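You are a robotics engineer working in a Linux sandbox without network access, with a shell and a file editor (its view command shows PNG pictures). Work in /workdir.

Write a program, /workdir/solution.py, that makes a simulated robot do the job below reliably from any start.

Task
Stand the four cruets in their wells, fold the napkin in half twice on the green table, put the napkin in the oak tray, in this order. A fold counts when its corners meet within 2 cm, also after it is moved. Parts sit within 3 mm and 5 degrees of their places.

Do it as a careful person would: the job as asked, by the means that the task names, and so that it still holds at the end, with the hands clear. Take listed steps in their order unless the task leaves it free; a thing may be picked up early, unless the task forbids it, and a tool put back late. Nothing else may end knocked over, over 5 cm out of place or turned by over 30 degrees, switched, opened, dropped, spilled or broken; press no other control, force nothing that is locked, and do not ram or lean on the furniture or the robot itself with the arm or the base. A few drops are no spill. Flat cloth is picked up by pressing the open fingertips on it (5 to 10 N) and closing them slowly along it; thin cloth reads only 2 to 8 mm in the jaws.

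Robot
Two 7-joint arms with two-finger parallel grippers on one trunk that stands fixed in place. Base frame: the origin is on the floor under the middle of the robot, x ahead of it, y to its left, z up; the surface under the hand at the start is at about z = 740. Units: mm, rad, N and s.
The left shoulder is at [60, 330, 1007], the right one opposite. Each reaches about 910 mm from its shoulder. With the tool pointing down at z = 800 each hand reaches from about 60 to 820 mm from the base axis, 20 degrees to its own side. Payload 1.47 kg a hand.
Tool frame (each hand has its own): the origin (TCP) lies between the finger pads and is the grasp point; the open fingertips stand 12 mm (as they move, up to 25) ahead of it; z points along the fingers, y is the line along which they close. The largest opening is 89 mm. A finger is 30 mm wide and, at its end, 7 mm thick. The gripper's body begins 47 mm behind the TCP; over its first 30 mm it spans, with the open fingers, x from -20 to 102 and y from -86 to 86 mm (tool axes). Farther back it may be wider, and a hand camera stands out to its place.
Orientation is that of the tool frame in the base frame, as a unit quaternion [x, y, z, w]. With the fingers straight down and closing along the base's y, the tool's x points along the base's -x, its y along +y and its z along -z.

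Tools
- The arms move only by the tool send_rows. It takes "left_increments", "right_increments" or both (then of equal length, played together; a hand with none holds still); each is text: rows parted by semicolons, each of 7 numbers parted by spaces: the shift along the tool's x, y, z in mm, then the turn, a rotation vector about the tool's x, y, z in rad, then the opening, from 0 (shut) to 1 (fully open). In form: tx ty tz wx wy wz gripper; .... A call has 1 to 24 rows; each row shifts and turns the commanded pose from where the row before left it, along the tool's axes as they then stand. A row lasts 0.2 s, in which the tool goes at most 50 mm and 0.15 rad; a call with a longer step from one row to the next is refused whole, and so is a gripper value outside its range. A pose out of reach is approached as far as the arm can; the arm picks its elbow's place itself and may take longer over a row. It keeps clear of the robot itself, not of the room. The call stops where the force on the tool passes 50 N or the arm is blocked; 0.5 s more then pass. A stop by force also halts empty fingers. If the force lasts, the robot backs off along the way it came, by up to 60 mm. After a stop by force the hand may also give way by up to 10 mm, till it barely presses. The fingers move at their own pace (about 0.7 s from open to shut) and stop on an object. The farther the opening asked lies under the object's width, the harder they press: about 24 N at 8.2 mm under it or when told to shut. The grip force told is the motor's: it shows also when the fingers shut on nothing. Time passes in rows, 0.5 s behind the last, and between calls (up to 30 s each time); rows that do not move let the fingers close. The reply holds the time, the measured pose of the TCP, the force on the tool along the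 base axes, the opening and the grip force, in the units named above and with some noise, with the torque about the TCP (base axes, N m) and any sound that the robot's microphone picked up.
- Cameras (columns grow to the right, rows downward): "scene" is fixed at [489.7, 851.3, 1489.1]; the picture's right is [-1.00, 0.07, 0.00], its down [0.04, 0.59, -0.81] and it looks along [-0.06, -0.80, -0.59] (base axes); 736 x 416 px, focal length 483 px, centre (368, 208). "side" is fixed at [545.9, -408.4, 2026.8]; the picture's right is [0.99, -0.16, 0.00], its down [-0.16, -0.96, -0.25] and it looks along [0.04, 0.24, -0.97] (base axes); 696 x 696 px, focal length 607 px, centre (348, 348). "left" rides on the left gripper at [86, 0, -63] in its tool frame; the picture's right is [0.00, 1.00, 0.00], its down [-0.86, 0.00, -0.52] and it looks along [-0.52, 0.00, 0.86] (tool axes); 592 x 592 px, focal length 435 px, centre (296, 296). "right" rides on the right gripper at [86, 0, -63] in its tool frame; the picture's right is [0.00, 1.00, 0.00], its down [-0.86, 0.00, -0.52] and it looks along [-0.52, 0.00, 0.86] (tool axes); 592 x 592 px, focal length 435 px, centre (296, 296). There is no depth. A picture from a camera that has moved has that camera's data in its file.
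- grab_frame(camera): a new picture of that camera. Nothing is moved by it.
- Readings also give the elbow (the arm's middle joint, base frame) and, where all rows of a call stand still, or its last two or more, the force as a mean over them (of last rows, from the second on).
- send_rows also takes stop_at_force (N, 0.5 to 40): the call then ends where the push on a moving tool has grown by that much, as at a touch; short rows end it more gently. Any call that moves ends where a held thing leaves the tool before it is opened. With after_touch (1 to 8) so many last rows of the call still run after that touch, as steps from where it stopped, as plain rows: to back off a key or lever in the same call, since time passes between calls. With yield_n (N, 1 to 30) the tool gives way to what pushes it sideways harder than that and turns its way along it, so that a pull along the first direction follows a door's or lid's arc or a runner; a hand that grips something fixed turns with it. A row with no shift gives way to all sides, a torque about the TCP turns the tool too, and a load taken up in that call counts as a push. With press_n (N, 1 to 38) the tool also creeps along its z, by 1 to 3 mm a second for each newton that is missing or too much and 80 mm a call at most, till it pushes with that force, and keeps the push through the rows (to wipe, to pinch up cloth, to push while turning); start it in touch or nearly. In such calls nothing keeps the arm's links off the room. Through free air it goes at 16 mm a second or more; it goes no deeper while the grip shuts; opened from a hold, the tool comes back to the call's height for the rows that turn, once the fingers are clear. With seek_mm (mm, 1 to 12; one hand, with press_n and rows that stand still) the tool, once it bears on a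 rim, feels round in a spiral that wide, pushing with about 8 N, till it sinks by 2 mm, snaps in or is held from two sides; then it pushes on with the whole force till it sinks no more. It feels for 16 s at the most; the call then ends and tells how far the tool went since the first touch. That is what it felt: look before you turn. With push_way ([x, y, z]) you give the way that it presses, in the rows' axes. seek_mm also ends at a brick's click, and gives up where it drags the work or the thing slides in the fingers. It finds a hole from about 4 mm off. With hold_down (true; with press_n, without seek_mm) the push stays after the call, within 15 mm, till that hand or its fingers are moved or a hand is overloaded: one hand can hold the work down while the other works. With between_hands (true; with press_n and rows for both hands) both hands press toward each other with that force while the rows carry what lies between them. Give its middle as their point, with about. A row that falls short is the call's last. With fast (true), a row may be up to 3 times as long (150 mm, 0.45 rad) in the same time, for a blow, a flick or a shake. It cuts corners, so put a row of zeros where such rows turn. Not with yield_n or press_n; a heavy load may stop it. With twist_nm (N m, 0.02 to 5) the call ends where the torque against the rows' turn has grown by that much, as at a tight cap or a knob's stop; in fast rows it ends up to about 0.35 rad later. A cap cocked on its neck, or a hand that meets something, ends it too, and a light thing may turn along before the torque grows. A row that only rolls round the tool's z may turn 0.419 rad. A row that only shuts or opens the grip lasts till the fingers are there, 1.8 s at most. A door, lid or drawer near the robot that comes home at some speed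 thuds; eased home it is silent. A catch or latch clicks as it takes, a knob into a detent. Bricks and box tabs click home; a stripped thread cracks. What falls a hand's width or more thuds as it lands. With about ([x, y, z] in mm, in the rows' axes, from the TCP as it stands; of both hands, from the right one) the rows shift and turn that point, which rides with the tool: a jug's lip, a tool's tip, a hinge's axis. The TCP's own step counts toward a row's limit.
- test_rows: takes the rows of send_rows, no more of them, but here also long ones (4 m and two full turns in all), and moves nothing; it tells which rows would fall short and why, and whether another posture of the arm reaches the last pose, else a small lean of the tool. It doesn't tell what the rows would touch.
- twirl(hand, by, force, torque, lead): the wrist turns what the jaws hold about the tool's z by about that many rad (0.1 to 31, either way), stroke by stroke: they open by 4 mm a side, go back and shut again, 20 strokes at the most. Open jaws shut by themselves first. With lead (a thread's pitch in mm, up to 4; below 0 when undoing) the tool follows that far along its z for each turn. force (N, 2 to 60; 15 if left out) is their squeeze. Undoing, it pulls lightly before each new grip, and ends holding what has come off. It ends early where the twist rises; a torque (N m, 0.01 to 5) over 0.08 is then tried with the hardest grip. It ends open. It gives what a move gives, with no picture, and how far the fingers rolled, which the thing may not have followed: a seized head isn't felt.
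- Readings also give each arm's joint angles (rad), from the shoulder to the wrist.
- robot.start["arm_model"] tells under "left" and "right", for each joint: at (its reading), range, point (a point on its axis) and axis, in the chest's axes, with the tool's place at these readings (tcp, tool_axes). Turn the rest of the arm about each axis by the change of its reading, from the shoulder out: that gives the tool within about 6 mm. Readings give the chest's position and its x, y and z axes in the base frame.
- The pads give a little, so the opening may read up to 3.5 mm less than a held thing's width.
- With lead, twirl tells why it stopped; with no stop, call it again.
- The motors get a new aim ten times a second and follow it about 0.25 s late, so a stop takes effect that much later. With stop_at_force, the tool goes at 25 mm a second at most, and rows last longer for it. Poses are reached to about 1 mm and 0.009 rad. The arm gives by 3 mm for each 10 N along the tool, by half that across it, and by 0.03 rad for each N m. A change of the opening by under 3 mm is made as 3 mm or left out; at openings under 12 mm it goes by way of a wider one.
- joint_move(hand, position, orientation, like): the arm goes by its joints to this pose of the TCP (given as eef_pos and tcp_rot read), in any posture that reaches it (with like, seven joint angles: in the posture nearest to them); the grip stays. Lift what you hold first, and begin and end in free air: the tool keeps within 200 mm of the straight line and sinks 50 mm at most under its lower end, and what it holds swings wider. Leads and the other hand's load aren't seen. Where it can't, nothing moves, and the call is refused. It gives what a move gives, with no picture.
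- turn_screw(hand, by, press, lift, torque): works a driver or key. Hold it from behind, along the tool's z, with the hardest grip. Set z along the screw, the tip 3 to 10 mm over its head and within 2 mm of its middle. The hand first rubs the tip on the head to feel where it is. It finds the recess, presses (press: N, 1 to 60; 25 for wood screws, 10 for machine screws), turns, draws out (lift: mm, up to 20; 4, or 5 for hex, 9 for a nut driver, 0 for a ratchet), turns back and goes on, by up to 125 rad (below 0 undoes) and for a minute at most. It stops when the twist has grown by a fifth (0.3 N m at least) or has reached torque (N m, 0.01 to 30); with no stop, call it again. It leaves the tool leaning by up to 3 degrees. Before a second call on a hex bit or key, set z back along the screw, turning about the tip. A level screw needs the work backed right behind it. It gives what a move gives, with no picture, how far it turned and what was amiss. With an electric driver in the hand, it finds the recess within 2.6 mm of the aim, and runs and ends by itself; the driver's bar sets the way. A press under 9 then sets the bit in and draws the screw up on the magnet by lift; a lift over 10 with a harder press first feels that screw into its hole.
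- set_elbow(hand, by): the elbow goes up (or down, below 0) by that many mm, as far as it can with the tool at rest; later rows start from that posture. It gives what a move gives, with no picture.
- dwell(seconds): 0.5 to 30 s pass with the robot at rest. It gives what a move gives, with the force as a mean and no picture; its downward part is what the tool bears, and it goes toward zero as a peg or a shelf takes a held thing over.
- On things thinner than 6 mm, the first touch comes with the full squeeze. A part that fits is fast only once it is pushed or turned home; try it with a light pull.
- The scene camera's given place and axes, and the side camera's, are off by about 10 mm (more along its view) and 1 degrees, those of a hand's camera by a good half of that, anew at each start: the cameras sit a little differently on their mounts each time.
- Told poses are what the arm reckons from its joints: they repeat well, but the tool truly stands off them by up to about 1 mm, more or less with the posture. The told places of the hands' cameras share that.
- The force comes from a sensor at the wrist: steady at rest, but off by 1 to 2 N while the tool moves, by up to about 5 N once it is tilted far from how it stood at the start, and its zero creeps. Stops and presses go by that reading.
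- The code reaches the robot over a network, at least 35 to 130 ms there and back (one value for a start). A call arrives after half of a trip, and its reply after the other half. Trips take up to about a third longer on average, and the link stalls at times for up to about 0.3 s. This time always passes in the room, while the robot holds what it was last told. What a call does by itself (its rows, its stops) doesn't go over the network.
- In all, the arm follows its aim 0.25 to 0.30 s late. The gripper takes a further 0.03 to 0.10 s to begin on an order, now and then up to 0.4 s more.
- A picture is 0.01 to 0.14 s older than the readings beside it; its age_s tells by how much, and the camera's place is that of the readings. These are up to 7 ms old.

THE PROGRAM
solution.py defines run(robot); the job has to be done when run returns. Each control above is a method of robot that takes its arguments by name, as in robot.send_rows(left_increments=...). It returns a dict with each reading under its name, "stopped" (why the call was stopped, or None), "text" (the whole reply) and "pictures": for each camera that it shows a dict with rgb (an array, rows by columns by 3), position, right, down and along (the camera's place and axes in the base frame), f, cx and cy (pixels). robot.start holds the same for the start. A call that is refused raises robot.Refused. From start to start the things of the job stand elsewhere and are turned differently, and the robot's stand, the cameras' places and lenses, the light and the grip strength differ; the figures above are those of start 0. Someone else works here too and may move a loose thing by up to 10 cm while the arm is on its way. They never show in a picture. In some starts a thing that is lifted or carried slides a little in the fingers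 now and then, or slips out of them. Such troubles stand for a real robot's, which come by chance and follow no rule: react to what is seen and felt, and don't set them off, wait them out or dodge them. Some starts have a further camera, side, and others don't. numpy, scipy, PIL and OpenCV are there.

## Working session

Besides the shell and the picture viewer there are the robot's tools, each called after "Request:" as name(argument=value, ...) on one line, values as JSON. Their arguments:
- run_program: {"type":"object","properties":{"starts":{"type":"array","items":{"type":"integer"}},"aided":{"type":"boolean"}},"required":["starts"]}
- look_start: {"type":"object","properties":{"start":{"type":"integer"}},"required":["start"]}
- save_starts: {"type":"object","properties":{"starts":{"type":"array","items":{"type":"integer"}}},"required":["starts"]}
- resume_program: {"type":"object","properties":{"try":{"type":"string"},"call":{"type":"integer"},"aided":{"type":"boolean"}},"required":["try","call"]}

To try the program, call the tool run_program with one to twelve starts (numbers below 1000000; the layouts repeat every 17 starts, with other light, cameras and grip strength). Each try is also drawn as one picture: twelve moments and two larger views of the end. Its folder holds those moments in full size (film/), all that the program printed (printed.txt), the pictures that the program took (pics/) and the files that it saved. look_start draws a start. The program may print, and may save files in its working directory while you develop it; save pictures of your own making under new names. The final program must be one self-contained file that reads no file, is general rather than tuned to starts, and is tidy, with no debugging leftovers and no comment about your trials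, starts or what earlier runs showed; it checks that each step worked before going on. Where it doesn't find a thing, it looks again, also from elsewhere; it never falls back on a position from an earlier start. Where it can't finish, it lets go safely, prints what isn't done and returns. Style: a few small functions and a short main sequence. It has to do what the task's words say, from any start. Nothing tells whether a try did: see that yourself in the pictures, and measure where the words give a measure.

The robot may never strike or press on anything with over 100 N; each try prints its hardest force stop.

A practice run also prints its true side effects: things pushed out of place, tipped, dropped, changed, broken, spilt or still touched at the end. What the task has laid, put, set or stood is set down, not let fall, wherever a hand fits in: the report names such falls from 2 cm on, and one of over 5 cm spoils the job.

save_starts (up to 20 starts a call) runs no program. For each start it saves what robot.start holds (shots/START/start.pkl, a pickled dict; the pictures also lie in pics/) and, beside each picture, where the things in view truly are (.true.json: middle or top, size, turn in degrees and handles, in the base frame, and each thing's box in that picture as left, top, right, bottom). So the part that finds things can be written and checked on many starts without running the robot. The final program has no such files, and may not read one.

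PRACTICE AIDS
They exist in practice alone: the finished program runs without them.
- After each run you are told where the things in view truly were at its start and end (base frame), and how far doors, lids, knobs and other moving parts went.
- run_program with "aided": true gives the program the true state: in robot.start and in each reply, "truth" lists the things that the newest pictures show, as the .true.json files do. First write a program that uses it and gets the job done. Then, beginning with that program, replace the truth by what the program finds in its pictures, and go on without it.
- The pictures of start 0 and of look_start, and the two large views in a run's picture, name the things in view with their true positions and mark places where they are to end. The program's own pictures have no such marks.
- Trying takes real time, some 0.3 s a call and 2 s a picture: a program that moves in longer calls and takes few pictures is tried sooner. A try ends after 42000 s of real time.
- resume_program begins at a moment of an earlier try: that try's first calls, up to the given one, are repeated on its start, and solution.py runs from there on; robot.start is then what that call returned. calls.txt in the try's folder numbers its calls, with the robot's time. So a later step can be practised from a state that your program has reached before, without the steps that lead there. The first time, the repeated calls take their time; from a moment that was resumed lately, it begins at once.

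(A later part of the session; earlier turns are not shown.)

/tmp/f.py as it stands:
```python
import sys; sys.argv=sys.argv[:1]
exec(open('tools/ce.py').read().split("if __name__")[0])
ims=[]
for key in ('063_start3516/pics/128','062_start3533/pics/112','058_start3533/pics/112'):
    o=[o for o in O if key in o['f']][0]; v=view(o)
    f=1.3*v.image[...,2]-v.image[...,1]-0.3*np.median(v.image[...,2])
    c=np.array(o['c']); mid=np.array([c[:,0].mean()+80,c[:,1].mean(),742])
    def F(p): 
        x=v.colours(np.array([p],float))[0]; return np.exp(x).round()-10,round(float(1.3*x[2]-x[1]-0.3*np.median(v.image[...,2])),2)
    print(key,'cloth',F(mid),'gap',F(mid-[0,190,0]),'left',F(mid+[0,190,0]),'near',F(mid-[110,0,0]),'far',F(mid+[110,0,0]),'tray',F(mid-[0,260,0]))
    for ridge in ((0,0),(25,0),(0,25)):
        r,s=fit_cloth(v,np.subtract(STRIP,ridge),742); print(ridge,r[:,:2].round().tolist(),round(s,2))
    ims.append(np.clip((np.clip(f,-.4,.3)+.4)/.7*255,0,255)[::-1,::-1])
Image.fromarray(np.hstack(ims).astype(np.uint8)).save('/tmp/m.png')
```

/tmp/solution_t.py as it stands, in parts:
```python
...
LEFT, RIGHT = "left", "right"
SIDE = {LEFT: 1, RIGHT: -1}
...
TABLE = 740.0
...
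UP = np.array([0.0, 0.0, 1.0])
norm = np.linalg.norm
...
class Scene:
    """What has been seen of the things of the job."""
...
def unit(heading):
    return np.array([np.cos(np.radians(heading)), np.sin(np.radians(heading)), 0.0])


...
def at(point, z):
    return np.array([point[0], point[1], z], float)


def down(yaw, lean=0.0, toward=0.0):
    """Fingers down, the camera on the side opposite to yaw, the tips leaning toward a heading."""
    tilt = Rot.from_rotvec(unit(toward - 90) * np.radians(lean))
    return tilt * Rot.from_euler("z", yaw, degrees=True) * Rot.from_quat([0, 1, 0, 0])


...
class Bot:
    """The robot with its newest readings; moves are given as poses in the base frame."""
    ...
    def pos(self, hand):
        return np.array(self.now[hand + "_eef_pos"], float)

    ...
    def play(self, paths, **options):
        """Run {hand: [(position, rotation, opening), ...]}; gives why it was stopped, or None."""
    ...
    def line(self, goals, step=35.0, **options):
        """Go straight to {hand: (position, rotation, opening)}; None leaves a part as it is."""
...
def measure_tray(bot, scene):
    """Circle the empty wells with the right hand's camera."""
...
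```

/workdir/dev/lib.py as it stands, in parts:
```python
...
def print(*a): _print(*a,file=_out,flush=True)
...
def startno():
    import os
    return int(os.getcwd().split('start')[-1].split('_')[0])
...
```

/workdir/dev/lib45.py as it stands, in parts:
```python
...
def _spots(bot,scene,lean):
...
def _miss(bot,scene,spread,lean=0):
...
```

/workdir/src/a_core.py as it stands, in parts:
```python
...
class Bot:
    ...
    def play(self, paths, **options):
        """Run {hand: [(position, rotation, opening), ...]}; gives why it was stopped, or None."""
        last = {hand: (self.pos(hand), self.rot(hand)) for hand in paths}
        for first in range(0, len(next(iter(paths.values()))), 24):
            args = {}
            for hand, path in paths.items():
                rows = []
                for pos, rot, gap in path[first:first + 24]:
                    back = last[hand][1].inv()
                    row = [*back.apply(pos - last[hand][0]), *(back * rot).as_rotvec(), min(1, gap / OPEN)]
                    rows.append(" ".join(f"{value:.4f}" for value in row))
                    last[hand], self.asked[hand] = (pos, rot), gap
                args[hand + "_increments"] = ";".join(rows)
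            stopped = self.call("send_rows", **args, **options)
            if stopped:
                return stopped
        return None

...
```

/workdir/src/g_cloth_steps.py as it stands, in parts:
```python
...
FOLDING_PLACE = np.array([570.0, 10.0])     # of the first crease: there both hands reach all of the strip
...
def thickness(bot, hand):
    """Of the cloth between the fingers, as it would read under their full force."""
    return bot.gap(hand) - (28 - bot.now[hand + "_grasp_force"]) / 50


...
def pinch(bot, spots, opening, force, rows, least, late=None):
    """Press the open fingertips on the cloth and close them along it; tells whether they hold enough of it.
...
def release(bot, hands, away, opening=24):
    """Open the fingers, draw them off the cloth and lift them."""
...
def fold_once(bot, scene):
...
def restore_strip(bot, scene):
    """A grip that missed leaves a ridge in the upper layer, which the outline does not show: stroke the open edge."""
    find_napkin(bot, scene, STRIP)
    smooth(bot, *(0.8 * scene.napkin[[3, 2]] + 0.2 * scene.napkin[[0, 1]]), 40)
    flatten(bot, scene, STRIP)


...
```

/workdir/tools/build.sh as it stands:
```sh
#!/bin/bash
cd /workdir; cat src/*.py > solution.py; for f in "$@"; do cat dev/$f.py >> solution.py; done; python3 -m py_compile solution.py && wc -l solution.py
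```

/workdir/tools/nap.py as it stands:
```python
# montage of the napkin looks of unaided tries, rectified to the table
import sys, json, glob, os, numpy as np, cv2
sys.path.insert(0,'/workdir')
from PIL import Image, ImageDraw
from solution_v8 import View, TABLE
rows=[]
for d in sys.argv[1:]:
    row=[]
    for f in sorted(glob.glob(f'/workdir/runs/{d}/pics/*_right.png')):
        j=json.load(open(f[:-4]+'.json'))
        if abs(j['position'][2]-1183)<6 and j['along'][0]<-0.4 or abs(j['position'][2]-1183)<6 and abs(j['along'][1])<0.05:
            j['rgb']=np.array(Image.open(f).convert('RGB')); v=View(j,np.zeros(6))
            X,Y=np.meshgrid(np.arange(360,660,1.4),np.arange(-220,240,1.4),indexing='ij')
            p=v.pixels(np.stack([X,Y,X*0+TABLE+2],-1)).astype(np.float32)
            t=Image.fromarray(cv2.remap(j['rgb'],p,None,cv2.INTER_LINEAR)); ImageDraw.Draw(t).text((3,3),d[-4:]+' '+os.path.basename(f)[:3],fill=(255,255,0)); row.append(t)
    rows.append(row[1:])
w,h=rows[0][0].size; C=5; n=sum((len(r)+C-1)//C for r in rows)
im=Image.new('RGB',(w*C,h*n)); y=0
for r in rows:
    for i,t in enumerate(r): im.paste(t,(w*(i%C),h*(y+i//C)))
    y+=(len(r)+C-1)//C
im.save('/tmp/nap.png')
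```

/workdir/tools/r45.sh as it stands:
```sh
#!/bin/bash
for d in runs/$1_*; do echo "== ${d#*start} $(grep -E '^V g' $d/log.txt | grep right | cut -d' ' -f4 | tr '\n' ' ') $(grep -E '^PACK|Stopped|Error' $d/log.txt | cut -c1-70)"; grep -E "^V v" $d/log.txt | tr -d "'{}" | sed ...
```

Request:
run_program(starts=[3516,3533,3521,3523,3527,3540,3525,3528,3530,3538,3544,3545], aided=true)

```text
start 3516: the program ran to its end; ended at 234 s after 140 calls; force stops 0; side effects: none; picture: runs/090_start3516/film.png
truly, at the start (base frame, mm): salt shaker middle [550.0, 281.0, 771.0], turned -129.0 degrees; pepper shaker middle [653.0, 342.0, 773.0], turned 91.0 degrees; vinegar cruet middle [408.0, 330.0, 785.0], turned 124.0 degrees; oil cruet middle [737.0, 279.0, 785.0], turned -90.0 degrees; napkin middle [521.0, 6.0, 741.0], its own corners [[701.0, -150.0, 741.0], [675.0, 186.0, 741.0], [341.0, 160.0, 741.0], [363.0, -170.0, 741.0]], 100% lying open; green table top [695.0, -33.0, 740.0], turned 90.0 degrees; oak tray top [474.0, -330.0, 748.0], turned 90.0 degrees; oak tray middle [510.0, -330.0, 752.0], turned -90.0 degrees
truly, at the end (base frame, mm): salt shaker middle [550.0, 281.0, 771.0], turned -129.0 degrees; pepper shaker middle [653.0, 342.0, 773.0], turned 91.0 degrees; vinegar cruet middle [408.0, 330.0, 785.0], turned 124.0 degrees; oil cruet middle [737.0, 279.0, 785.0], turned -90.0 degrees; napkin middle [476.0, -328.0, 750.0], its own corners [[398.0, -246.0, 750.0], [396.0, -245.0, 751.0], [396.0, -246.0, 752.0], [399.0, -251.0, 749.0]], 27% lying open; green table top [695.0, -33.0, 740.0], turned 90.0 degrees; oak tray top [474.0, -330.0, 748.0], turned 90.0 degrees; oak tray middle [510.0, -330.0, 752.0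], turned -90.0 degrees; tray leaflet middle [841.0, -302.0, 873.0], turned -93.0 degrees

start 3533: the program ran to its end; ended at 231 s after 141 calls; force stops 0; side effects: none; picture: runs/090_start3533/film.png
truly, at the start (base frame, mm): salt shaker middle [550.0, 281.0, 771.0], turned -129.0 degrees; pepper shaker middle [653.0, 342.0, 773.0], turned 91.0 degrees; vinegar cruet middle [408.0, 330.0, 785.0], turned 124.0 degrees; oil cruet middle [737.0, 279.0, 785.0], turned -90.0 degrees; napkin middle [521.0, 6.0, 741.0], its own corners [[701.0, -150.0, 741.0], [675.0, 186.0, 741.0], [341.0, 160.0, 741.0], [363.0, -170.0, 741.0]], 100% lying open; green table top [695.0, -33.0, 740.0], turned 90.0 degrees; oak tray top [474.0, -330.0, 748.0], turned 90.0 degrees; oak tray middle [510.0, -330.0, 752.0], turned -90.0 degrees; tray leaflet middle [841.0, -302.0, 873.0], turned -93.0 degrees
truly, at the end (base frame, mm): salt shaker middle [550.0, 281.0, 771.0], turned -129.0 degrees; pepper shaker middle [653.0, 342.0, 773.0], turned 91.0 degrees; vinegar cruet middle [408.0, 330.0, 785.0], turned 124.0 degrees; oil cruet middle [737.0, 279.0, 785.0], turned -90.0 degrees; napkin middle [474.0, -328.0, 750.0], its own corners [[398.0, -245.0, 750.0], [395.0, -244.0, 751.0], [395.0, -245.0, 751.0], [400.0, -248.0, 749.0]], 26% lying open; green table top [695.0, -33.0, 740.0], turned 90.0 degrees; oak tray top [474.0, -330.0, 748.0], turned 90.0 degrees; oak tray middle [510.0, -330.0, 752.0], turned -90.0 degrees; tray leaflet middle [841.0, -302.0, 873.0], turned -93.0 degrees

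start 3521: the program ran to its end; ended at 243 s after 144 calls; force stops 0; side effects: none; picture: runs/090_start3521/film.png
truly, at the start (base frame, mm): salt shaker middle [296.0, 328.0, 771.0], turned -48.0 degrees; pepper shaker middle [296.0, 390.0, 773.0], turned -177.0 degrees; vinegar cruet middle [480.0, 376.0, 785.0], turned 64.0 degrees; oil cruet middle [706.0, 302.0, 785.0], turned 84.0 degrees; napkin middle [445.0, 82.0, 741.0], its own corners [[636.0, -60.0, 741.0], [586.0, 273.0, 741.0], [254.0, 222.0, 741.0], [300.0, -105.0, 741.0]], 100% lying open; green table top [595.0, 17.0, 740.0], turned 90.0 degrees; oak tray top [374.0, -280.0, 748.0], turned 90.0 degrees; oak tray middle [410.0, -280.0, 752.0], turned -90.0 degrees
truly, at the end (base frame, mm): salt shaker middle [296.0, 328.0, 771.0], turned -48.0 degrees; pepper shaker middle [296.0, 390.0, 773.0], turned -177.0 degrees; vinegar cruet middle [480.0, 376.0, 785.0], turned 64.0 degrees; oil cruet middle [706.0, 302.0, 785.0], turned 84.0 degrees; napkin middle [374.0, -276.0, 750.0], its own corners [[296.0, -194.0, 749.0], [294.0, -194.0, 750.0], [293.0, -194.0, 751.0], [295.0, -199.0, 749.0]], 26% lying open; green table top [595.0, 17.0, 740.0], turned 90.0 degrees; oak tray top [374.0, -280.0, 748.0], turned 90.0 degrees; oak tray middle [410.0, -280.0, 752.0], turned -90.0 degrees; tray leaflet middle [816.0, -183.0, 873.0], turned -99.0 degrees

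start 3523: the program ran to its end; ended at 245 s after 145 calls; force stops 0; side effects: none; picture: runs/090_start3523/film.png
truly, at the start (base frame, mm): salt shaker middle [575.0, 254.0, 771.0], turned 114.0 degrees; pepper shaker middle [456.0, 369.0, 773.0], turned 58.0 degrees; vinegar cruet middle [427.0, 229.0, 785.0], turned -125.0 degrees; oil cruet middle [605.0, 356.0, 785.0], turned -62.0 degrees; napkin middle [563.0, 6.0, 741.0], its own corners [[766.0, -120.0, 741.0], [689.0, 205.0, 741.0], [362.0, 130.0, 741.0], [435.0, -193.0, 741.0]], 100% lying open; green table top [745.0, -33.0, 740.0], turned 90.0 degrees; oak tray top [524.0, -330.0, 748.0], turned 90.0 degrees; oak tray middle [560.0, -330.0, 752.0], turned -90.0 degrees
truly, at the end (base frame, mm): salt shaker middle [575.0, 254.0, 771.0], turned 114.0 degrees; pepper shaker middle [456.0, 369.0, 773.0], turned 58.0 degrees; vinegar cruet middle [427.0, 229.0, 785.0], turned -125.0 degrees; oil cruet middle [605.0, 356.0, 785.0], turned -62.0 degrees; napkin middle [524.0, -329.0, 750.0], its own corners [[447.0, -245.0, 749.0], [446.0, -246.0, 750.0], [445.0, -245.0, 751.0], [445.0, -250.0, 749.0]], 26% lying open; green table top [745.0, -33.0, 740.0], turned 90.0 degrees; oak tray top [524.0, -330.0, 748.0], turned 90.0 degrees; oak tray middle [560.0, -330.0, 752.0], turned -90.0 degrees; tray leaflet middle [968.0, -187.0, 873.0], turned -73.0 degrees

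start 3527: the program ran to its end; ended at 231 s after 145 calls; force stops 0; side effects: none; picture: runs/090_start3527/film.png
truly, at the start (base frame, mm): salt shaker middle [315.0, 330.0, 771.0], turned -113.0 degrees; pepper shaker middle [484.0, 406.0, 773.0], turned 5.0 degrees; vinegar cruet middle [437.0, 273.0, 785.0], turned 61.0 degrees; oil cruet middle [549.0, 380.0, 785.0], turned -164.0 degrees; napkin middle [428.0, 4.0, 741.0], its own corners [[613.0, -146.0, 741.0], [577.0, 188.0, 741.0], [243.0, 152.0, 741.0], [275.0, -177.0, 741.0]], 100% lying open; green table top [595.0, -33.0, 740.0], turned 90.0 degrees; oak tray middle [410.0, -330.0, 752.0], turned -90.0 degrees; tray leaflet middle [802.0, -276.0, 873.0], turned -79.0 degrees
truly, at the end (base frame, mm): salt shaker middle [315.0, 330.0, 771.0], turned -113.0 degrees; pepper shaker middle [484.0, 406.0, 773.0], turned 5.0 degrees; vinegar cruet middle [437.0, 273.0, 785.0], turned 61.0 degrees; oil cruet middle [549.0, 380.0, 785.0], turned -164.0 degrees; napkin middle [376.0, -330.0, 750.0], its own corners [[299.0, -247.0, 750.0], [296.0, -246.0, 751.0], [296.0, -247.0, 752.0], [299.0, -252.0, 749.0]], 26% lying open; green table top [595.0, -33.0, 740.0], turned 90.0 degrees; oak tray top [374.0, -330.0, 748.0], turned 90.0 degrees; oak tray middle [410.0, -330.0, 752.0], turned -90.0 degrees; tray leaflet middle [802.0, -276.0, 873.0], turned -79.0 degrees

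start 3540: the program ran to its end; ended at 251 s after 146 calls; force stops 0; side effects: none; picture: runs/090_start3540/film.png
truly, at the start (base frame, mm): salt shaker middle [575.0, 254.0, 771.0], turned 114.0 degrees; pepper shaker middle [456.0, 369.0, 773.0], turned 58.0 degrees; vinegar cruet middle [427.0, 229.0, 785.0], turned -125.0 degrees; oil cruet middle [605.0, 356.0, 785.0], turned -62.0 degrees; napkin middle [563.0, 6.0, 741.0], its own corners [[766.0, -120.0, 741.0], [689.0, 205.0, 741.0], [362.0, 130.0, 741.0], [435.0, -193.0, 741.0]], 100% lying open; green table top [745.0, -33.0, 740.0], turned 90.0 degrees; oak tray top [524.0, -330.0, 748.0], turned 90.0 degrees; oak tray middle [560.0, -330.0, 752.0], turned -90.0 degrees
truly, at the end (base frame, mm): salt shaker middle [575.0, 254.0, 771.0], turned 114.0 degrees; pepper shaker middle [456.0, 369.0, 773.0], turned 58.0 degrees; vinegar cruet middle [427.0, 229.0, 785.0], turned -125.0 degrees; oil cruet middle [605.0, 356.0, 785.0], turned -62.0 degrees; napkin middle [523.0, -329.0, 750.0], its own corners [[446.0, -245.0, 749.0], [447.0, -245.0, 750.0], [446.0, -245.0, 751.0], [444.0, -251.0, 749.0]], 26% lying open; green table top [745.0, -33.0, 740.0], turned 90.0 degrees; oak tray top [524.0, -330.0, 748.0], turned 90.0 degrees; oak tray middle [560.0, -330.0, 752.0], turned -90.0 degrees; tray leaflet middle [968.0, -187.0, 873.0], turned -73.0 degrees

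start 3525: the program ran to its end; ended at 242 s after 143 calls; force stops 0; side effects: none; picture: runs/090_start3525/film.png
truly, at the start (base frame, mm): salt shaker middle [663.0, 227.0, 771.0], turned 57.0 degrees; pepper shaker middle [487.0, 255.0, 773.0], turned 172.0 degrees; vinegar cruet middle [361.0, 366.0, 785.0], turned -7.0 degrees; oil cruet middle [251.0, 401.0, 785.0], turned -129.0 degrees; napkin middle [408.0, 55.0, 741.0], its own corners [[592.0, -96.0, 741.0], [558.0, 238.0, 741.0], [224.0, 204.0, 741.0], [254.0, -125.0, 741.0]], 100% lying open; green table top [595.0, -33.0, 740.0], turned 90.0 degrees; oak tray top [374.0, -330.0, 748.0], turned 90.0 degrees; oak tray middle [410.0, -330.0, 752.0], turned -90.0 degrees; tray leaflet middle [780.0, -297.0, 873.0], turned -95.0 degrees
truly, at the end (base frame, mm): salt shaker middle [663.0, 227.0, 771.0], turned 57.0 degrees; pepper shaker middle [487.0, 255.0, 773.0], turned 172.0 degrees; vinegar cruet middle [361.0, 366.0, 785.0], turned -7.0 degrees; oil cruet middle [251.0, 401.0, 785.0], turned -129.0 degrees; napkin middle [370.0, -341.0, 751.0], its own corners [[293.0, -257.0, 750.0], [291.0, -257.0, 751.0], [271.0, -282.0, 749.0], [293.0, -263.0, 749.0]], 28% lying open; green table top [595.0, -33.0, 740.0], turned 90.0 degrees; oak tray top [374.0, -330.0, 748.0], turned 90.0 degrees; oak tray middle [410.0, -330.0, 752.0], turned -90.0 degrees; tray leaflet middle [780.0, -297.0, 873.0], turned -95.0 degrees

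start 3528: the program ran to its end; ended at 219 s after 139 calls; force stops 0; side effects: none; picture: runs/090_start3528/film.png
truly, at the start (base frame, mm): salt shaker middle [593.0, 268.0, 771.0], turned 111.0 degrees; pepper shaker middle [343.0, 316.0, 773.0], turned -168.0 degrees; vinegar cruet middle [490.0, 387.0, 785.0], turned 0.0 degrees; oil cruet middle [766.0, 340.0, 785.0], turned -51.0 degrees; napkin middle [447.0, 63.0, 741.0], its own corners [[642.0, -75.0, 741.0], [583.0, 256.0, 741.0], [254.0, 198.0, 741.0], [307.0, -129.0, 741.0]], 100% lying open; green table top [645.0, -33.0, 740.0], turned 90.0 degrees; oak tray top [424.0, -330.0, 748.0], turned 90.0 degrees; oak tray middle [460.0, -330.0, 752.0], turned -90.0 degrees
truly, at the end (base frame, mm): salt shaker middle [593.0, 268.0, 771.0], turned 111.0 degrees; pepper shaker middle [343.0, 316.0, 773.0], turned -168.0 degrees; vinegar cruet middle [490.0, 387.0, 785.0], turned 0.0 degrees; oil cruet middle [766.0, 340.0, 785.0], turned -51.0 degrees; napkin middle [422.0, -330.0, 750.0], its own corners [[345.0, -247.0, 749.0], [344.0, -246.0, 750.0], [343.0, -246.0, 751.0], [344.0, -251.0, 749.0]], 25% lying open; green table top [645.0, -33.0, 740.0], turned 90.0 degrees; oak tray top [424.0, -330.0, 748.0], turned 90.0 degrees; oak tray middle [460.0, -330.0, 752.0], turned -90.0 degrees; tray leaflet middle [850.0, -193.0, 873.0], turned -98.0 degrees

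start 3530: the program ran to its end; ended at 228 s after 138 calls; force stops 0; side effects: none; picture: runs/090_start3530/film.png
truly, at the start (base frame, mm): salt shaker middle [424.0, 228.0, 771.0], turned 151.0 degrees; pepper shaker middle [724.0, 218.0, 773.0], turned 13.0 degrees; vinegar cruet middle [520.0, 232.0, 785.0], turned 95.0 degrees; oil cruet middle [713.0, 292.0, 785.0], turned -131.0 degrees; napkin middle [518.0, 11.0, 741.0], its own corners [[707.0, -134.0, 741.0], [661.0, 200.0, 741.0], [329.0, 154.0, 741.0], [371.0, -174.0, 741.0]], 100% lying open; green table top [695.0, -33.0, 740.0], turned 90.0 degrees; oak tray top [474.0, -330.0, 748.0], turned 90.0 degrees; oak tray middle [510.0, -330.0, 752.0], turned -90.0 degrees
truly, at the end (base frame, mm): salt shaker middle [424.0, 228.0, 771.0], turned 151.0 degrees; pepper shaker middle [724.0, 218.0, 773.0], turned 13.0 degrees; vinegar cruet middle [520.0, 232.0, 785.0], turned 95.0 degrees; oil cruet middle [713.0, 292.0, 785.0], turned -131.0 degrees; napkin middle [476.0, -327.0, 750.0], its own corners [[400.0, -243.0, 749.0], [398.0, -244.0, 750.0], [396.0, -245.0, 750.0], [399.0, -249.0, 749.0]], 27% lying open; green table top [695.0, -33.0, 740.0], turned 90.0 degrees; oak tray top [474.0, -330.0, 748.0], turned 90.0 degrees; oak tray middle [510.0, -330.0, 752.0], turned -90.0 degrees; tray leaflet middle [928.0, -227.0, 873.0], turned -94.0 degrees

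start 3538: the program ran to its end; ended at 235 s after 142 calls; force stops 0; side effects: none; picture: runs/090_start3538/film.png
truly, at the start (base frame, mm): salt shaker middle [296.0, 328.0, 771.0], turned -48.0 degrees; pepper shaker middle [296.0, 390.0, 773.0], turned -177.0 degrees; vinegar cruet middle [480.0, 376.0, 785.0], turned 64.0 degrees; oil cruet middle [706.0, 302.0, 785.0], turned 84.0 degrees; napkin middle [445.0, 82.0, 741.0], its own corners [[636.0, -60.0, 741.0], [586.0, 273.0, 741.0], [254.0, 222.0, 741.0], [300.0, -105.0, 741.0]], 100% lying open; green table top [595.0, 17.0, 740.0], turned 90.0 degrees; oak tray top [374.0, -280.0, 748.0], turned 90.0 degrees; oak tray middle [410.0, -280.0, 752.0], turned -90.0 degrees
truly, at the end (base frame, mm): salt shaker middle [296.0, 328.0, 771.0], turned -48.0 degrees; pepper shaker middle [296.0, 390.0, 773.0], turned -177.0 degrees; vinegar cruet middle [480.0, 376.0, 785.0], turned 64.0 degrees; oil cruet middle [706.0, 302.0, 785.0], turned 84.0 degrees; napkin middle [374.0, -277.0, 750.0], its own corners [[296.0, -194.0, 749.0], [296.0, -194.0, 750.0], [295.0, -194.0, 751.0], [294.0, -200.0, 749.0]], 26% lying open; green table top [595.0, 17.0, 740.0], turned 90.0 degrees; oak tray top [374.0, -280.0, 748.0], turned 90.0 degrees; oak tray middle [410.0, -280.0, 752.0], turned -90.0 degrees; tray leaflet middle [816.0, -183.0, 873.0], turned -99.0 degrees

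start 3544: the program ran to its end; ended at 238 s after 144 calls; force stops 0; side effects: none; picture: runs/090_start3544/film.png
truly, at the start (base frame, mm): salt shaker middle [315.0, 330.0, 771.0], turned -113.0 degrees; pepper shaker middle [484.0, 406.0, 773.0], turned 5.0 degrees; vinegar cruet middle [437.0, 273.0, 785.0], turned 61.0 degrees; oil cruet middle [549.0, 380.0, 785.0], turned -164.0 degrees; napkin middle [428.0, 4.0, 741.0], its own corners [[613.0, -146.0, 741.0], [577.0, 188.0, 741.0], [243.0, 152.0, 741.0], [275.0, -177.0, 741.0]], 100% lying open; green table top [595.0, -33.0, 740.0], turned 90.0 degrees; oak tray top [374.0, -330.0, 748.0], turned 90.0 degrees; oak tray middle [410.0, -330.0, 752.0], turned -90.0 degrees; tray leaflet middle [802.0, -276.0, 873.0], turned -79.0 degrees
truly, at the end (base frame, mm): salt shaker middle [315.0, 330.0, 771.0], turned -113.0 degrees; pepper shaker middle [484.0, 406.0, 773.0], turned 5.0 degrees; vinegar cruet middle [437.0, 273.0, 785.0], turned 61.0 degrees; oil cruet middle [549.0, 380.0, 785.0], turned -164.0 degrees; napkin middle [377.0, -329.0, 750.0], its own corners [[303.0, -244.0, 749.0], [299.0, -245.0, 750.0], [296.0, -246.0, 750.0], [301.0, -250.0, 749.0]], 26% lying open; green table top [595.0, -33.0, 740.0], turned 90.0 degrees; oak tray top [374.0, -330.0, 748.0], turned 90.0 degrees; oak tray middle [410.0, -330.0, 752.0], turned -90.0 degrees; tray leaflet middle [802.0, -276.0, 873.0], turned -79.0 degrees

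start 3545: the program ran to its end; ended at 261 s after 142 calls; force stops 0; side effects: none; picture: runs/090_start3545/film.png
truly, at the start (base frame, mm): salt shaker middle [593.0, 268.0, 771.0], turned 112.0 degrees; pepper shaker middle [343.0, 316.0, 773.0], turned -168.0 degrees; vinegar cruet middle [490.0, 387.0, 785.0], turned 1.0 degrees; oil cruet middle [766.0, 340.0, 785.0], turned -51.0 degrees; napkin middle [447.0, 63.0, 741.0], its own corners [[642.0, -74.0, 741.0], [583.0, 257.0, 741.0], [253.0, 198.0, 741.0], [307.0, -129.0, 741.0]], 100% lying open; green table top [645.0, -33.0, 740.0], turned 90.0 degrees; oak tray top [424.0, -330.0, 748.0], turned 90.0 degrees; oak tray middle [460.0, -330.0, 752.0], turned -90.0 degrees; tray leaflet middle [850.0, -193.0, 873.0], turned -98.0 degrees
truly, at the end (base frame, mm): salt shaker middle [593.0, 268.0, 771.0], turned 112.0 degrees; pepper shaker middle [343.0, 316.0, 773.0], turned -168.0 degrees; vinegar cruet middle [490.0, 387.0, 785.0], turned 1.0 degrees; oil cruet middle [766.0, 340.0, 785.0], turned -51.0 degrees; napkin middle [424.0, -329.0, 750.0], its own corners [[346.0, -247.0, 749.0], [345.0, -245.0, 750.0], [344.0, -246.0, 751.0], [345.0, -251.0, 749.0]], 26% lying open; green table top [645.0, -33.0, 740.0], turned 90.0 degrees; oak tray top [424.0, -330.0, 748.0], turned 90.0 degrees; oak tray middle [460.0, -330.0, 752.0], turned -90.0 degrees; tray leaflet middle [850.0, -193.0, 873.0], turned -98.0 degrees
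```

```bash
cd /workdir; tools/r45.sh 090 | sed 's/ex:.*//' | paste - - - | sed 's/v first//; s/len: //g; s/TRUE//' | cut -c1-200; grep -vE "^V g" runs/090_start3525/log.txt | tail -12 | cut -c1-240
```

```text
== 3516 4.25  PACK  pairs 10 1 all 12 t	 [338 337] a: [2 -2] b: [0 -1] top: 3 	v [3.2 4.3] [338 338] a: [0 -1] b: [0 -1] top: 5 
== 3521 4.66  PACK  pairs 13 1 all 14 t	 [338 336] a: [2 -2] b: [1 0] top: 3 	v [3.0 4.3] [337 337] a: [0 -1] b: [1 -1] top: 5 
== 3523 3.37  PACK  pairs 9 2 all 11 to	 [336 337] a: [1 -1] b: [2 -2] top: 4 	v [2.5 2.4] [328 337] a: [0 0] b: [-6 -9] top: 8 
== 3525 3.39  PACK  pairs 9 20 all 22 t	Stopped the corners of the napkin have come apart on the way into the 	 [338 336] a: [1 -1] b: [2 1] top: 4 
v [2.9 3.9] [338 337] a: [1 -1] b: [0 0] top: 5 	== 3527 4.17  PACK  pairs 12 2 all 15 t	 [337 336] a: [1 -1] b: [1 0] top: 3 
v [3.4 4.2] [338 337] a: [0 -2] b: [-1 -1] top: 6 	== 3528 3.7  PACK  pairs 8 1 all 9 top	 [337 337] a: [2 -1] b: [2 -1] top: 4 
v [2.9 4.6] [338 337] a: [1 -1] b: [0 0] top: 5 	== 3530 3.89  PACK  pairs 11 4 all 12 t	 [338 336] a: [2 -2] b: [2 0] top: 3 
v [2.9 3.9] [338 337] a: [1 -1] b: [0 0] top: 6 	== 3533 3.59  PACK  pairs 10 1 all 12 t	 [339 337] a: [1 -1] b: [2 1] top: 4 
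v [2.6 4.0] [336 334] a: [0 -1] b: [2 2] top: 5 	== 3538 3.49  PACK  pairs 9 2 all 12 to	 [337 336] a: [2 -1] b: [1 0] top: 3 
v [2.9 4.6] [337 337] a: [1 -1] b: [-1 -1] top: 5 	== 3540 4.36  PACK  pairs 28 1 all 29 t	 [337 337] a: [2 -2] b: [3 -2] top: 4 
v [3.1 4.7] [336 338] a: [0 0] b: [1 -2] top: 5 	== 3544 4.19  PACK  pairs 19 5 all 19 t	 [338 336] a: [1 -1] b: [3 1] top: 3 
v [2.7 4.6] [338 337] a: [1 -1] b: [-1 0] top: 5 	== 3545 3.99  PACK  pairs 9 1 all 12 to	 [338 336] a: [1 -2] b: [1 0] top: 4 
v [2.8 4.4] [338 337] a: [0 -1] b: [0 0] top: 5 		
V v [2.9, 3.9] {'len': [338, 337], 'a': [1, -1], 'b': [0, 0], 'top': 5, 'ex': [-1, 0, 2, 0]}
105 t178 squeeze ('l', 2.9, 27.8) ('r', 3.6, 16.8)
  # 111 190.9 ['release'] ['left hand out of reach, approached as far as the arm can: row 3 (row 3: the arm is stretched; short by 10.0 mm'] 
120 t206 spot_cloth [[592, -39], [586, 132], [417, 128], [417, -49]] [171. 170. 177. 176.] 0.79 TRUE pairs 9 20 all 22 top 761 [[418, 127], [415, 127], [402, 112], [418, 118]]
120 t206 is_neat True
PACK TRUE pairs 9 20 all 22 t
126 t213 find_tray [ 410.6 -330.5   -0.2] [ 0.6 -0.5 -0.2]
132 t224 squeeze ('r', 8.1, 27.2)
143 t241 spot_cloth [[459, -430], [463, -256], [269, -255], [292, -433]] [174. 194. 180. 167.] 0.93 TRUE pairs 6 32 all 33 top 767 [[293, -257], [291, -257], [271, -282], [293, -263]]
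143 t241 is_neat False
Stopped the corners of the napkin have come apart on the way into the tray
END real 461 t 241.4 TRUE pairs 6 32 all 33 top 767 [[293, -257], [291, -257], [271, -282], [293, -263]]
```

View /workdir/runs/090_start3525/film.png

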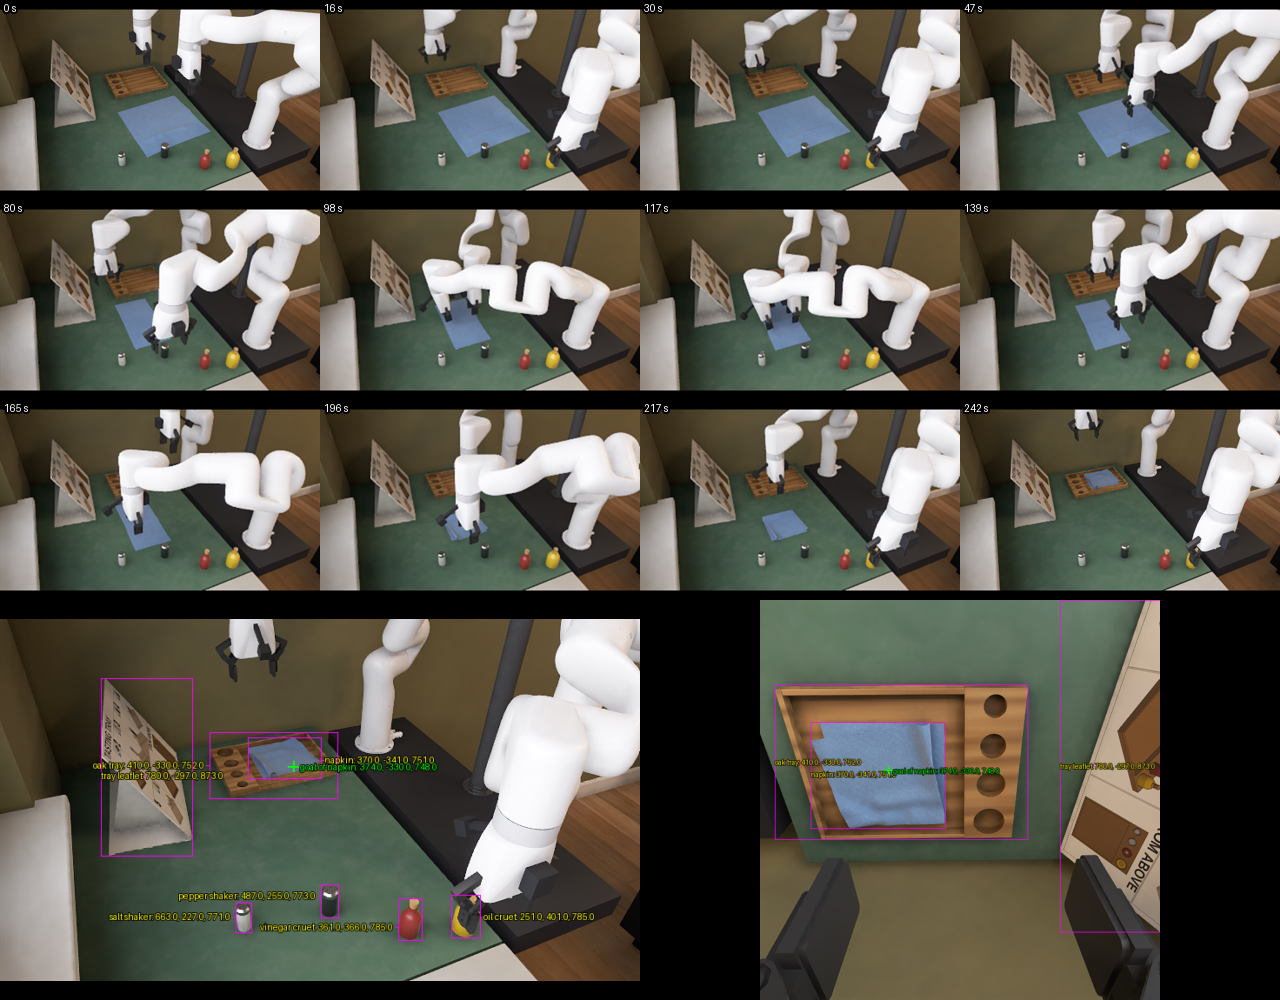

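```bash
cd /workdir && for s in 3540 3544 3516 3525; do grep -B2 "^PACK" runs/090_start$s/log.txt | head -1 | cut -c1-230; done; grep -h -B2 "^PACK" runs/085_start3654/log.txt | head -1 | cut -c1-230; grep -c "out of reach" runs/090_*/log.txt | tr '\n' ' ' | sed 's/runs.090_start//g; s/.log.txt//g'; python3 tools/nap.py 090_start3540 090_start3544 090_start3525; grep -A14 "\['bear_on'\]" runs/090_start3525/all.txt | sed -E 's/ el \[[^]]*\] q \[[^]]*\]//g; s/send_rows//' | awk '$1>=101 && $1<=113' | cut -c1-170
```

```text
124 t216 spot_cloth [[583, -48], [596, 123], [424, 127], [423, -42]] [171. 172. 169. 159.] 0.84 TRUE pairs 28 1 all 29 top 763 [[422, 127], [423, 127], [423, 127], [411, 101]]
121 t204 spot_cloth [[572, -52], [590, 118], [416, 128], [408, -42]] [171. 174. 170. 164.] 0.95 TRUE pairs 19 5 all 19 top 757 [[421, 125], [418, 126], [414, 123], [412, 108]]
119 t201 spot_cloth [[586, -57], [588, 113], [418, 113], [422, -56]] [170. 170. 169. 164.] 0.94 TRUE pairs 10 1 all 12 top 757 [[420, 110], [418, 112], [419, 112], [421, 100]]
120 t206 spot_cloth [[592, -39], [586, 132], [417, 128], [417, -49]] [171. 170. 177. 176.] 0.79 TRUE pairs 9 20 all 22 top 761 [[418, 127], [415, 127], [402, 112], [418, 118]]
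125 t209 spot_cloth [[585, -53], [589, 117], [417, 115], [421, -56]] [170. 172. 171. 164.] 0.94 TRUE pairs 26 2 all 29 top 760 [[413, 115], [417, 116], [416, 115], [402, 91]]
3516:1 3521:0 3523:1 3525:1 3527:1 3528:1 3530:1 3533:0 3538:0 3540:1 3544:1 3545:1 101 171.1 ['bear_on']  l [577.3, 16.9, 807.2] F [0.1, -0.2, 0.0] gap 48.4 0.0 r [438.5, 16.7, 806.8] F [-0.2, 0.1, 0.0] gap 48.4 0.0
102 172.2 ['bear_on']  l [576.4, 18.5, 768.6] F [-0.4, -0.6, 0.0] gap 48.4 0.1 r [439.5, 16.5, 769.5] F [-0.5, 0.0, 0.1] gap 48.4 0.0
103 174.1 ['bear_on']  l [576.2, 16.4, 765.3] F [-0.4, 0.3, 10.0] gap 50.7 4.4 r [443.4, 19.1, 767.0] F [-0.5, 0.5, 8.0] gap 46.3 1.9
104 176.3 ['pinch']  l [577.1, 17.0, 767.6] F [1.1, -1.5, 8.0] gap 2.9 28.1 r [444.6, 19.6, 768.8] F [0.3, -0.1, 11.8] gap 4.4 10.3
105 178.5 ['squeeze']  r [444.7, 19.8, 769.2] F [0.0, -0.4, 2.2] gap 3.6 16.8
106 180.1 ['pinch']  l [575.6, 18.7, 778.6] F [0.2, -0.4, -0.3] gap 2.3 28.2 r [441.9, 16.9, 779.4] F [0.0, 0.0, -0.1] gap 3.6 17.6
107 181.9 ['lay']  l [575.4, 19.1, 936.8] F [0.2, -0.3, -0.4] gap 2.3 28.0 r [442.1, 16.4, 937.1] F [-0.3, 0.2, 0.3] gap 3.6 16.8
108 184.9 ['lay']  l [574.2, 212.0, 940.7] F [-1.5, -0.2, -0.1] gap 2.9 28.0 r [433.3, 212.6, 942.0] F [1.4, -0.1, 0.0] gap 3.6 17.8
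109 188.2 ['lay']  l [575.7, -28.2, 773.6] F [-1.9, -0.4, 0.9] gap 2.9 28.1 r [433.5, -28.5, 775.6] F [1.6, 0.9, 3.4] gap 3.9 17.8
110 189.5 ['release']  l [575.6, -28.2, 776.7] F [0.0, -1.0, 0.2] gap 23.9 0.1 r [432.7, -28.5, 776.5] F [-0.2, -0.2, 0.2] gap 23.9 0.0
111 190.9 ['release']  l [575.2, -58.1, 828.6] F [0.4, -0.3, 0.6] gap 23.9 0.0 r [432.5, -64.9, 835.9] F [-0.2, 0.1, 0.1] gap 23.9 0.1
112 193.1 ['release']  l [575.9, -58.4, 915.1] F [0.1, -0.3, -0.3] gap 88.9 0.0 r [432.5, -64.7, 915.4] F [-0.3, 0.0, 0.0] gap 88.9 0.0
113 195.9 ['lay_pack']  l [576.0, 291.5, 944.5] F [-0.3, -0.3, -0.1] gap 88.9 0.1
```

View /tmp/nap.png

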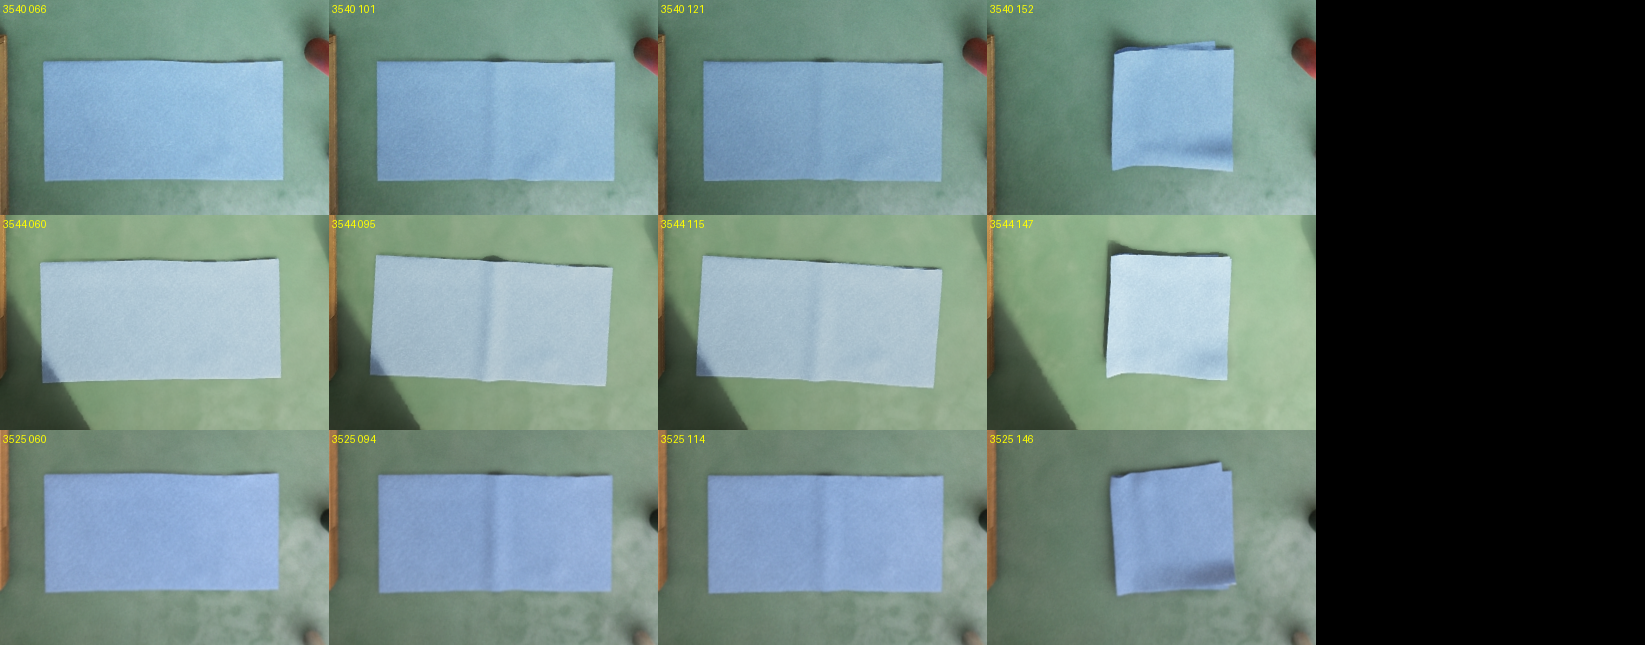

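```bash
cd /workdir && python3 - <<'E'
import glob,re,collections,ast
import numpy as np
out=collections.defaultdict(list)
for f in sorted(glob.glob('runs/0[6-9]*_*/log.txt')):
    r=f.split('/')[1][:3]
    if int(r)<64: continue
    strips=0; pack=None
    for l in open(f):
        m=re.search(r'spot_cloth .*TRUE pairs (\d+) (\d+) all (\d+) top (\d+) (.*)',l)
        if not m: continue
        a,b,al,top=map(int,m.groups()[:4]); c=np.array(ast.literal_eval(m.group(5)))
        if al<100: pack=(al,strips,(c[3]-c[0]).tolist(),(c[2]-c[1]).tolist()); break
        if a<100: strips+=1
    if pack: out[r].append(pack)
for r,v in out.items():
    print(r,len(v),sorted(p[0] for p in v),'|',[p for p in v if p[0]>16])
E
```

```text
064 11 [33, 40, 41, 45, 51, 56, 59, 61, 61, 61, 62] | [(59, 1, [-43, -40], [-2, 11]), (33, 1, [5, -28], [-1, -1]), (41, 1, [-7, -40], [2, 3]), (56, 1, [-37, -42], [-3, 0]), (62, 1, [-23, -58], [1, 2]), (61, 1, [-15, -49], [-5, -1]), (61, 1, [17, -59], [-1, 2]), (45, 1, [-25, -37], [-3, 0]), (61, 1, [-3, -11], [-30, -35]), (51, 1, [-16, -48], [1, -1]), (40, 1, [-19, -35], [-3, 1])]
065 7 [10, 10, 11, 12, 14, 16, 52] | [(52, 2, [-3, -10], [-31, -41])]
067 12 [10, 11, 11, 11, 11, 12, 12, 12, 15, 17, 26, 34] | [(34, 1, [10, -31], [-1, -1]), (17, 1, [-7, -14], [-1, -1]), (26, 2, [-3, -13], [-16, -21])]
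068 11 [9, 10, 10, 10, 11, 11, 12, 13, 13, 15, 16] | []
074 1 [15] | []
083 1 [41] | [(41, 0, [-3, -7], [-27, -28])]
085 12 [7, 9, 9, 10, 10, 11, 11, 11, 13, 20, 29, 49] | [(20, 1, [-2, -7], [0, 1]), (29, 2, [-11, -24], [-1, -1]), (49, 3, [-2, -8], [-31, -38])]
086 12 [10, 12, 13, 13, 13, 13, 15, 19, 23, 24, 25, 26] | [(19, 4, [-4, -11], [-11, -13]), (26, 7, [-6, -15], [-12, -21]), (23, 12, [-5, -11], [-15, -17]), (24, 10, [-5, -13], [-14, -19]), (25, 4, [-3, -12], [-14, -19])]
090 12 [9, 11, 12, 12, 12, 12, 12, 14, 15, 19, 22, 29] | [(22, 3, [0, -9], [-13, -15]), (29, 3, [-11, -26], [0, 0]), (19, 3, [-9, -17], [-4, -3])]
```

```bash
cd /workdir && cat > dev/e50.py <<'E'

# repeated laying of the doubled strip without letting go
def _pk(bot):
    r=bot.robot.grab_frame(camera='right')
    t=[t for t in r['truth'] if t['name']=='napkin']
    if not t: return None
    c=np.array(t[0]['own_corners']); return [[round(x) for x in d] for d in (c[3]-c[0],c[2]-c[1],c[1]-c[0])]
def _lay(bot,ends,rots,heading,lean,side=0):
    paths = {hand: [] for hand in ends}
    for t in np.linspace(0, 1, 13):
        ahead, height = (np.interp(t, [0, 0.4, 0.92, 1], way) for way in ([-235, -135, -14, 0], [162, 140, 15, 10]))
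        trailing = Rot.from_rotvec(unit(heading + 90) * np.radians(lean * max(0, t - 0.3) / 0.7))
        for hand, end in ends.items():
            rot = trailing * rots[hand]
            paths[hand].append((end + unit(heading) * ahead + [side*ahead/235,0,0] + UP * height - rot.apply([0, 0, 25]), rot, 0))
    bot.line({hand: (at(bot.pos(hand),TABLE+197), rots[hand], None) for hand in ends}, step=30)
    bot.line({hand: (path[0][0] + UP * 14, path[0][1], None) for hand, path in paths.items()}, step=30)
    hang=_pk(bot)
    bot.play(paths)
    return hang,_pk(bot),[round(bot.now[h+'_force'][0],1) for h in SIDE]
LV=[('nom',1,0),('slack',-3,0),('inw',1,-25),('outw',1,25)]
def _run(robot):
    k=startno()
    bot,scene=Bot(robot),Scene(); measure_tray(bot,scene)
    try:
        fold_once(bot,scene)
        again=k%2
        if again: _miss(bot,scene,True,14); restore_strip(bot,scene)
        spots=_spots(bot,scene,14); middle=scene.napkin.mean(axis=0); far,near=spots[LEFT][0],spots[RIGHT][0]
        held=pinch(bot,spots,48,10,1,{LEFT:2.2,RIGHT:2.75},RIGHT)
        print('LAY pinch',again,held,[round(thickness(bot,h),1) for h in SIDE],_pk(bot) if held else '')
        if not held: return
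        for i in range(9):
            name,stretch,side=LV[0] if i==0 else LV[(i+k//2)%4]
            crease = np.array([FOLDING_PLACE[0] - 65, middle[1] - 40, TABLE])
            ends = {hand: crease + [(norm(far - near) / 2 + stretch) * SIDE[hand], 0, 0] for hand in SIDE}
            print('LAY',name,i,json.dumps(_lay(bot, ends, {LEFT: down(180, 10, 180), RIGHT: down(0, 14, 0)}, -90, 15, side)))
        release(bot, ends, UP * 60 + unit(-90) * 35); print('LAY end',_pk(bot))
    except Failed as e: print('Stopped',e)
E
tools/build.sh log lib45 e50
```

```text
1403 solution.py
```

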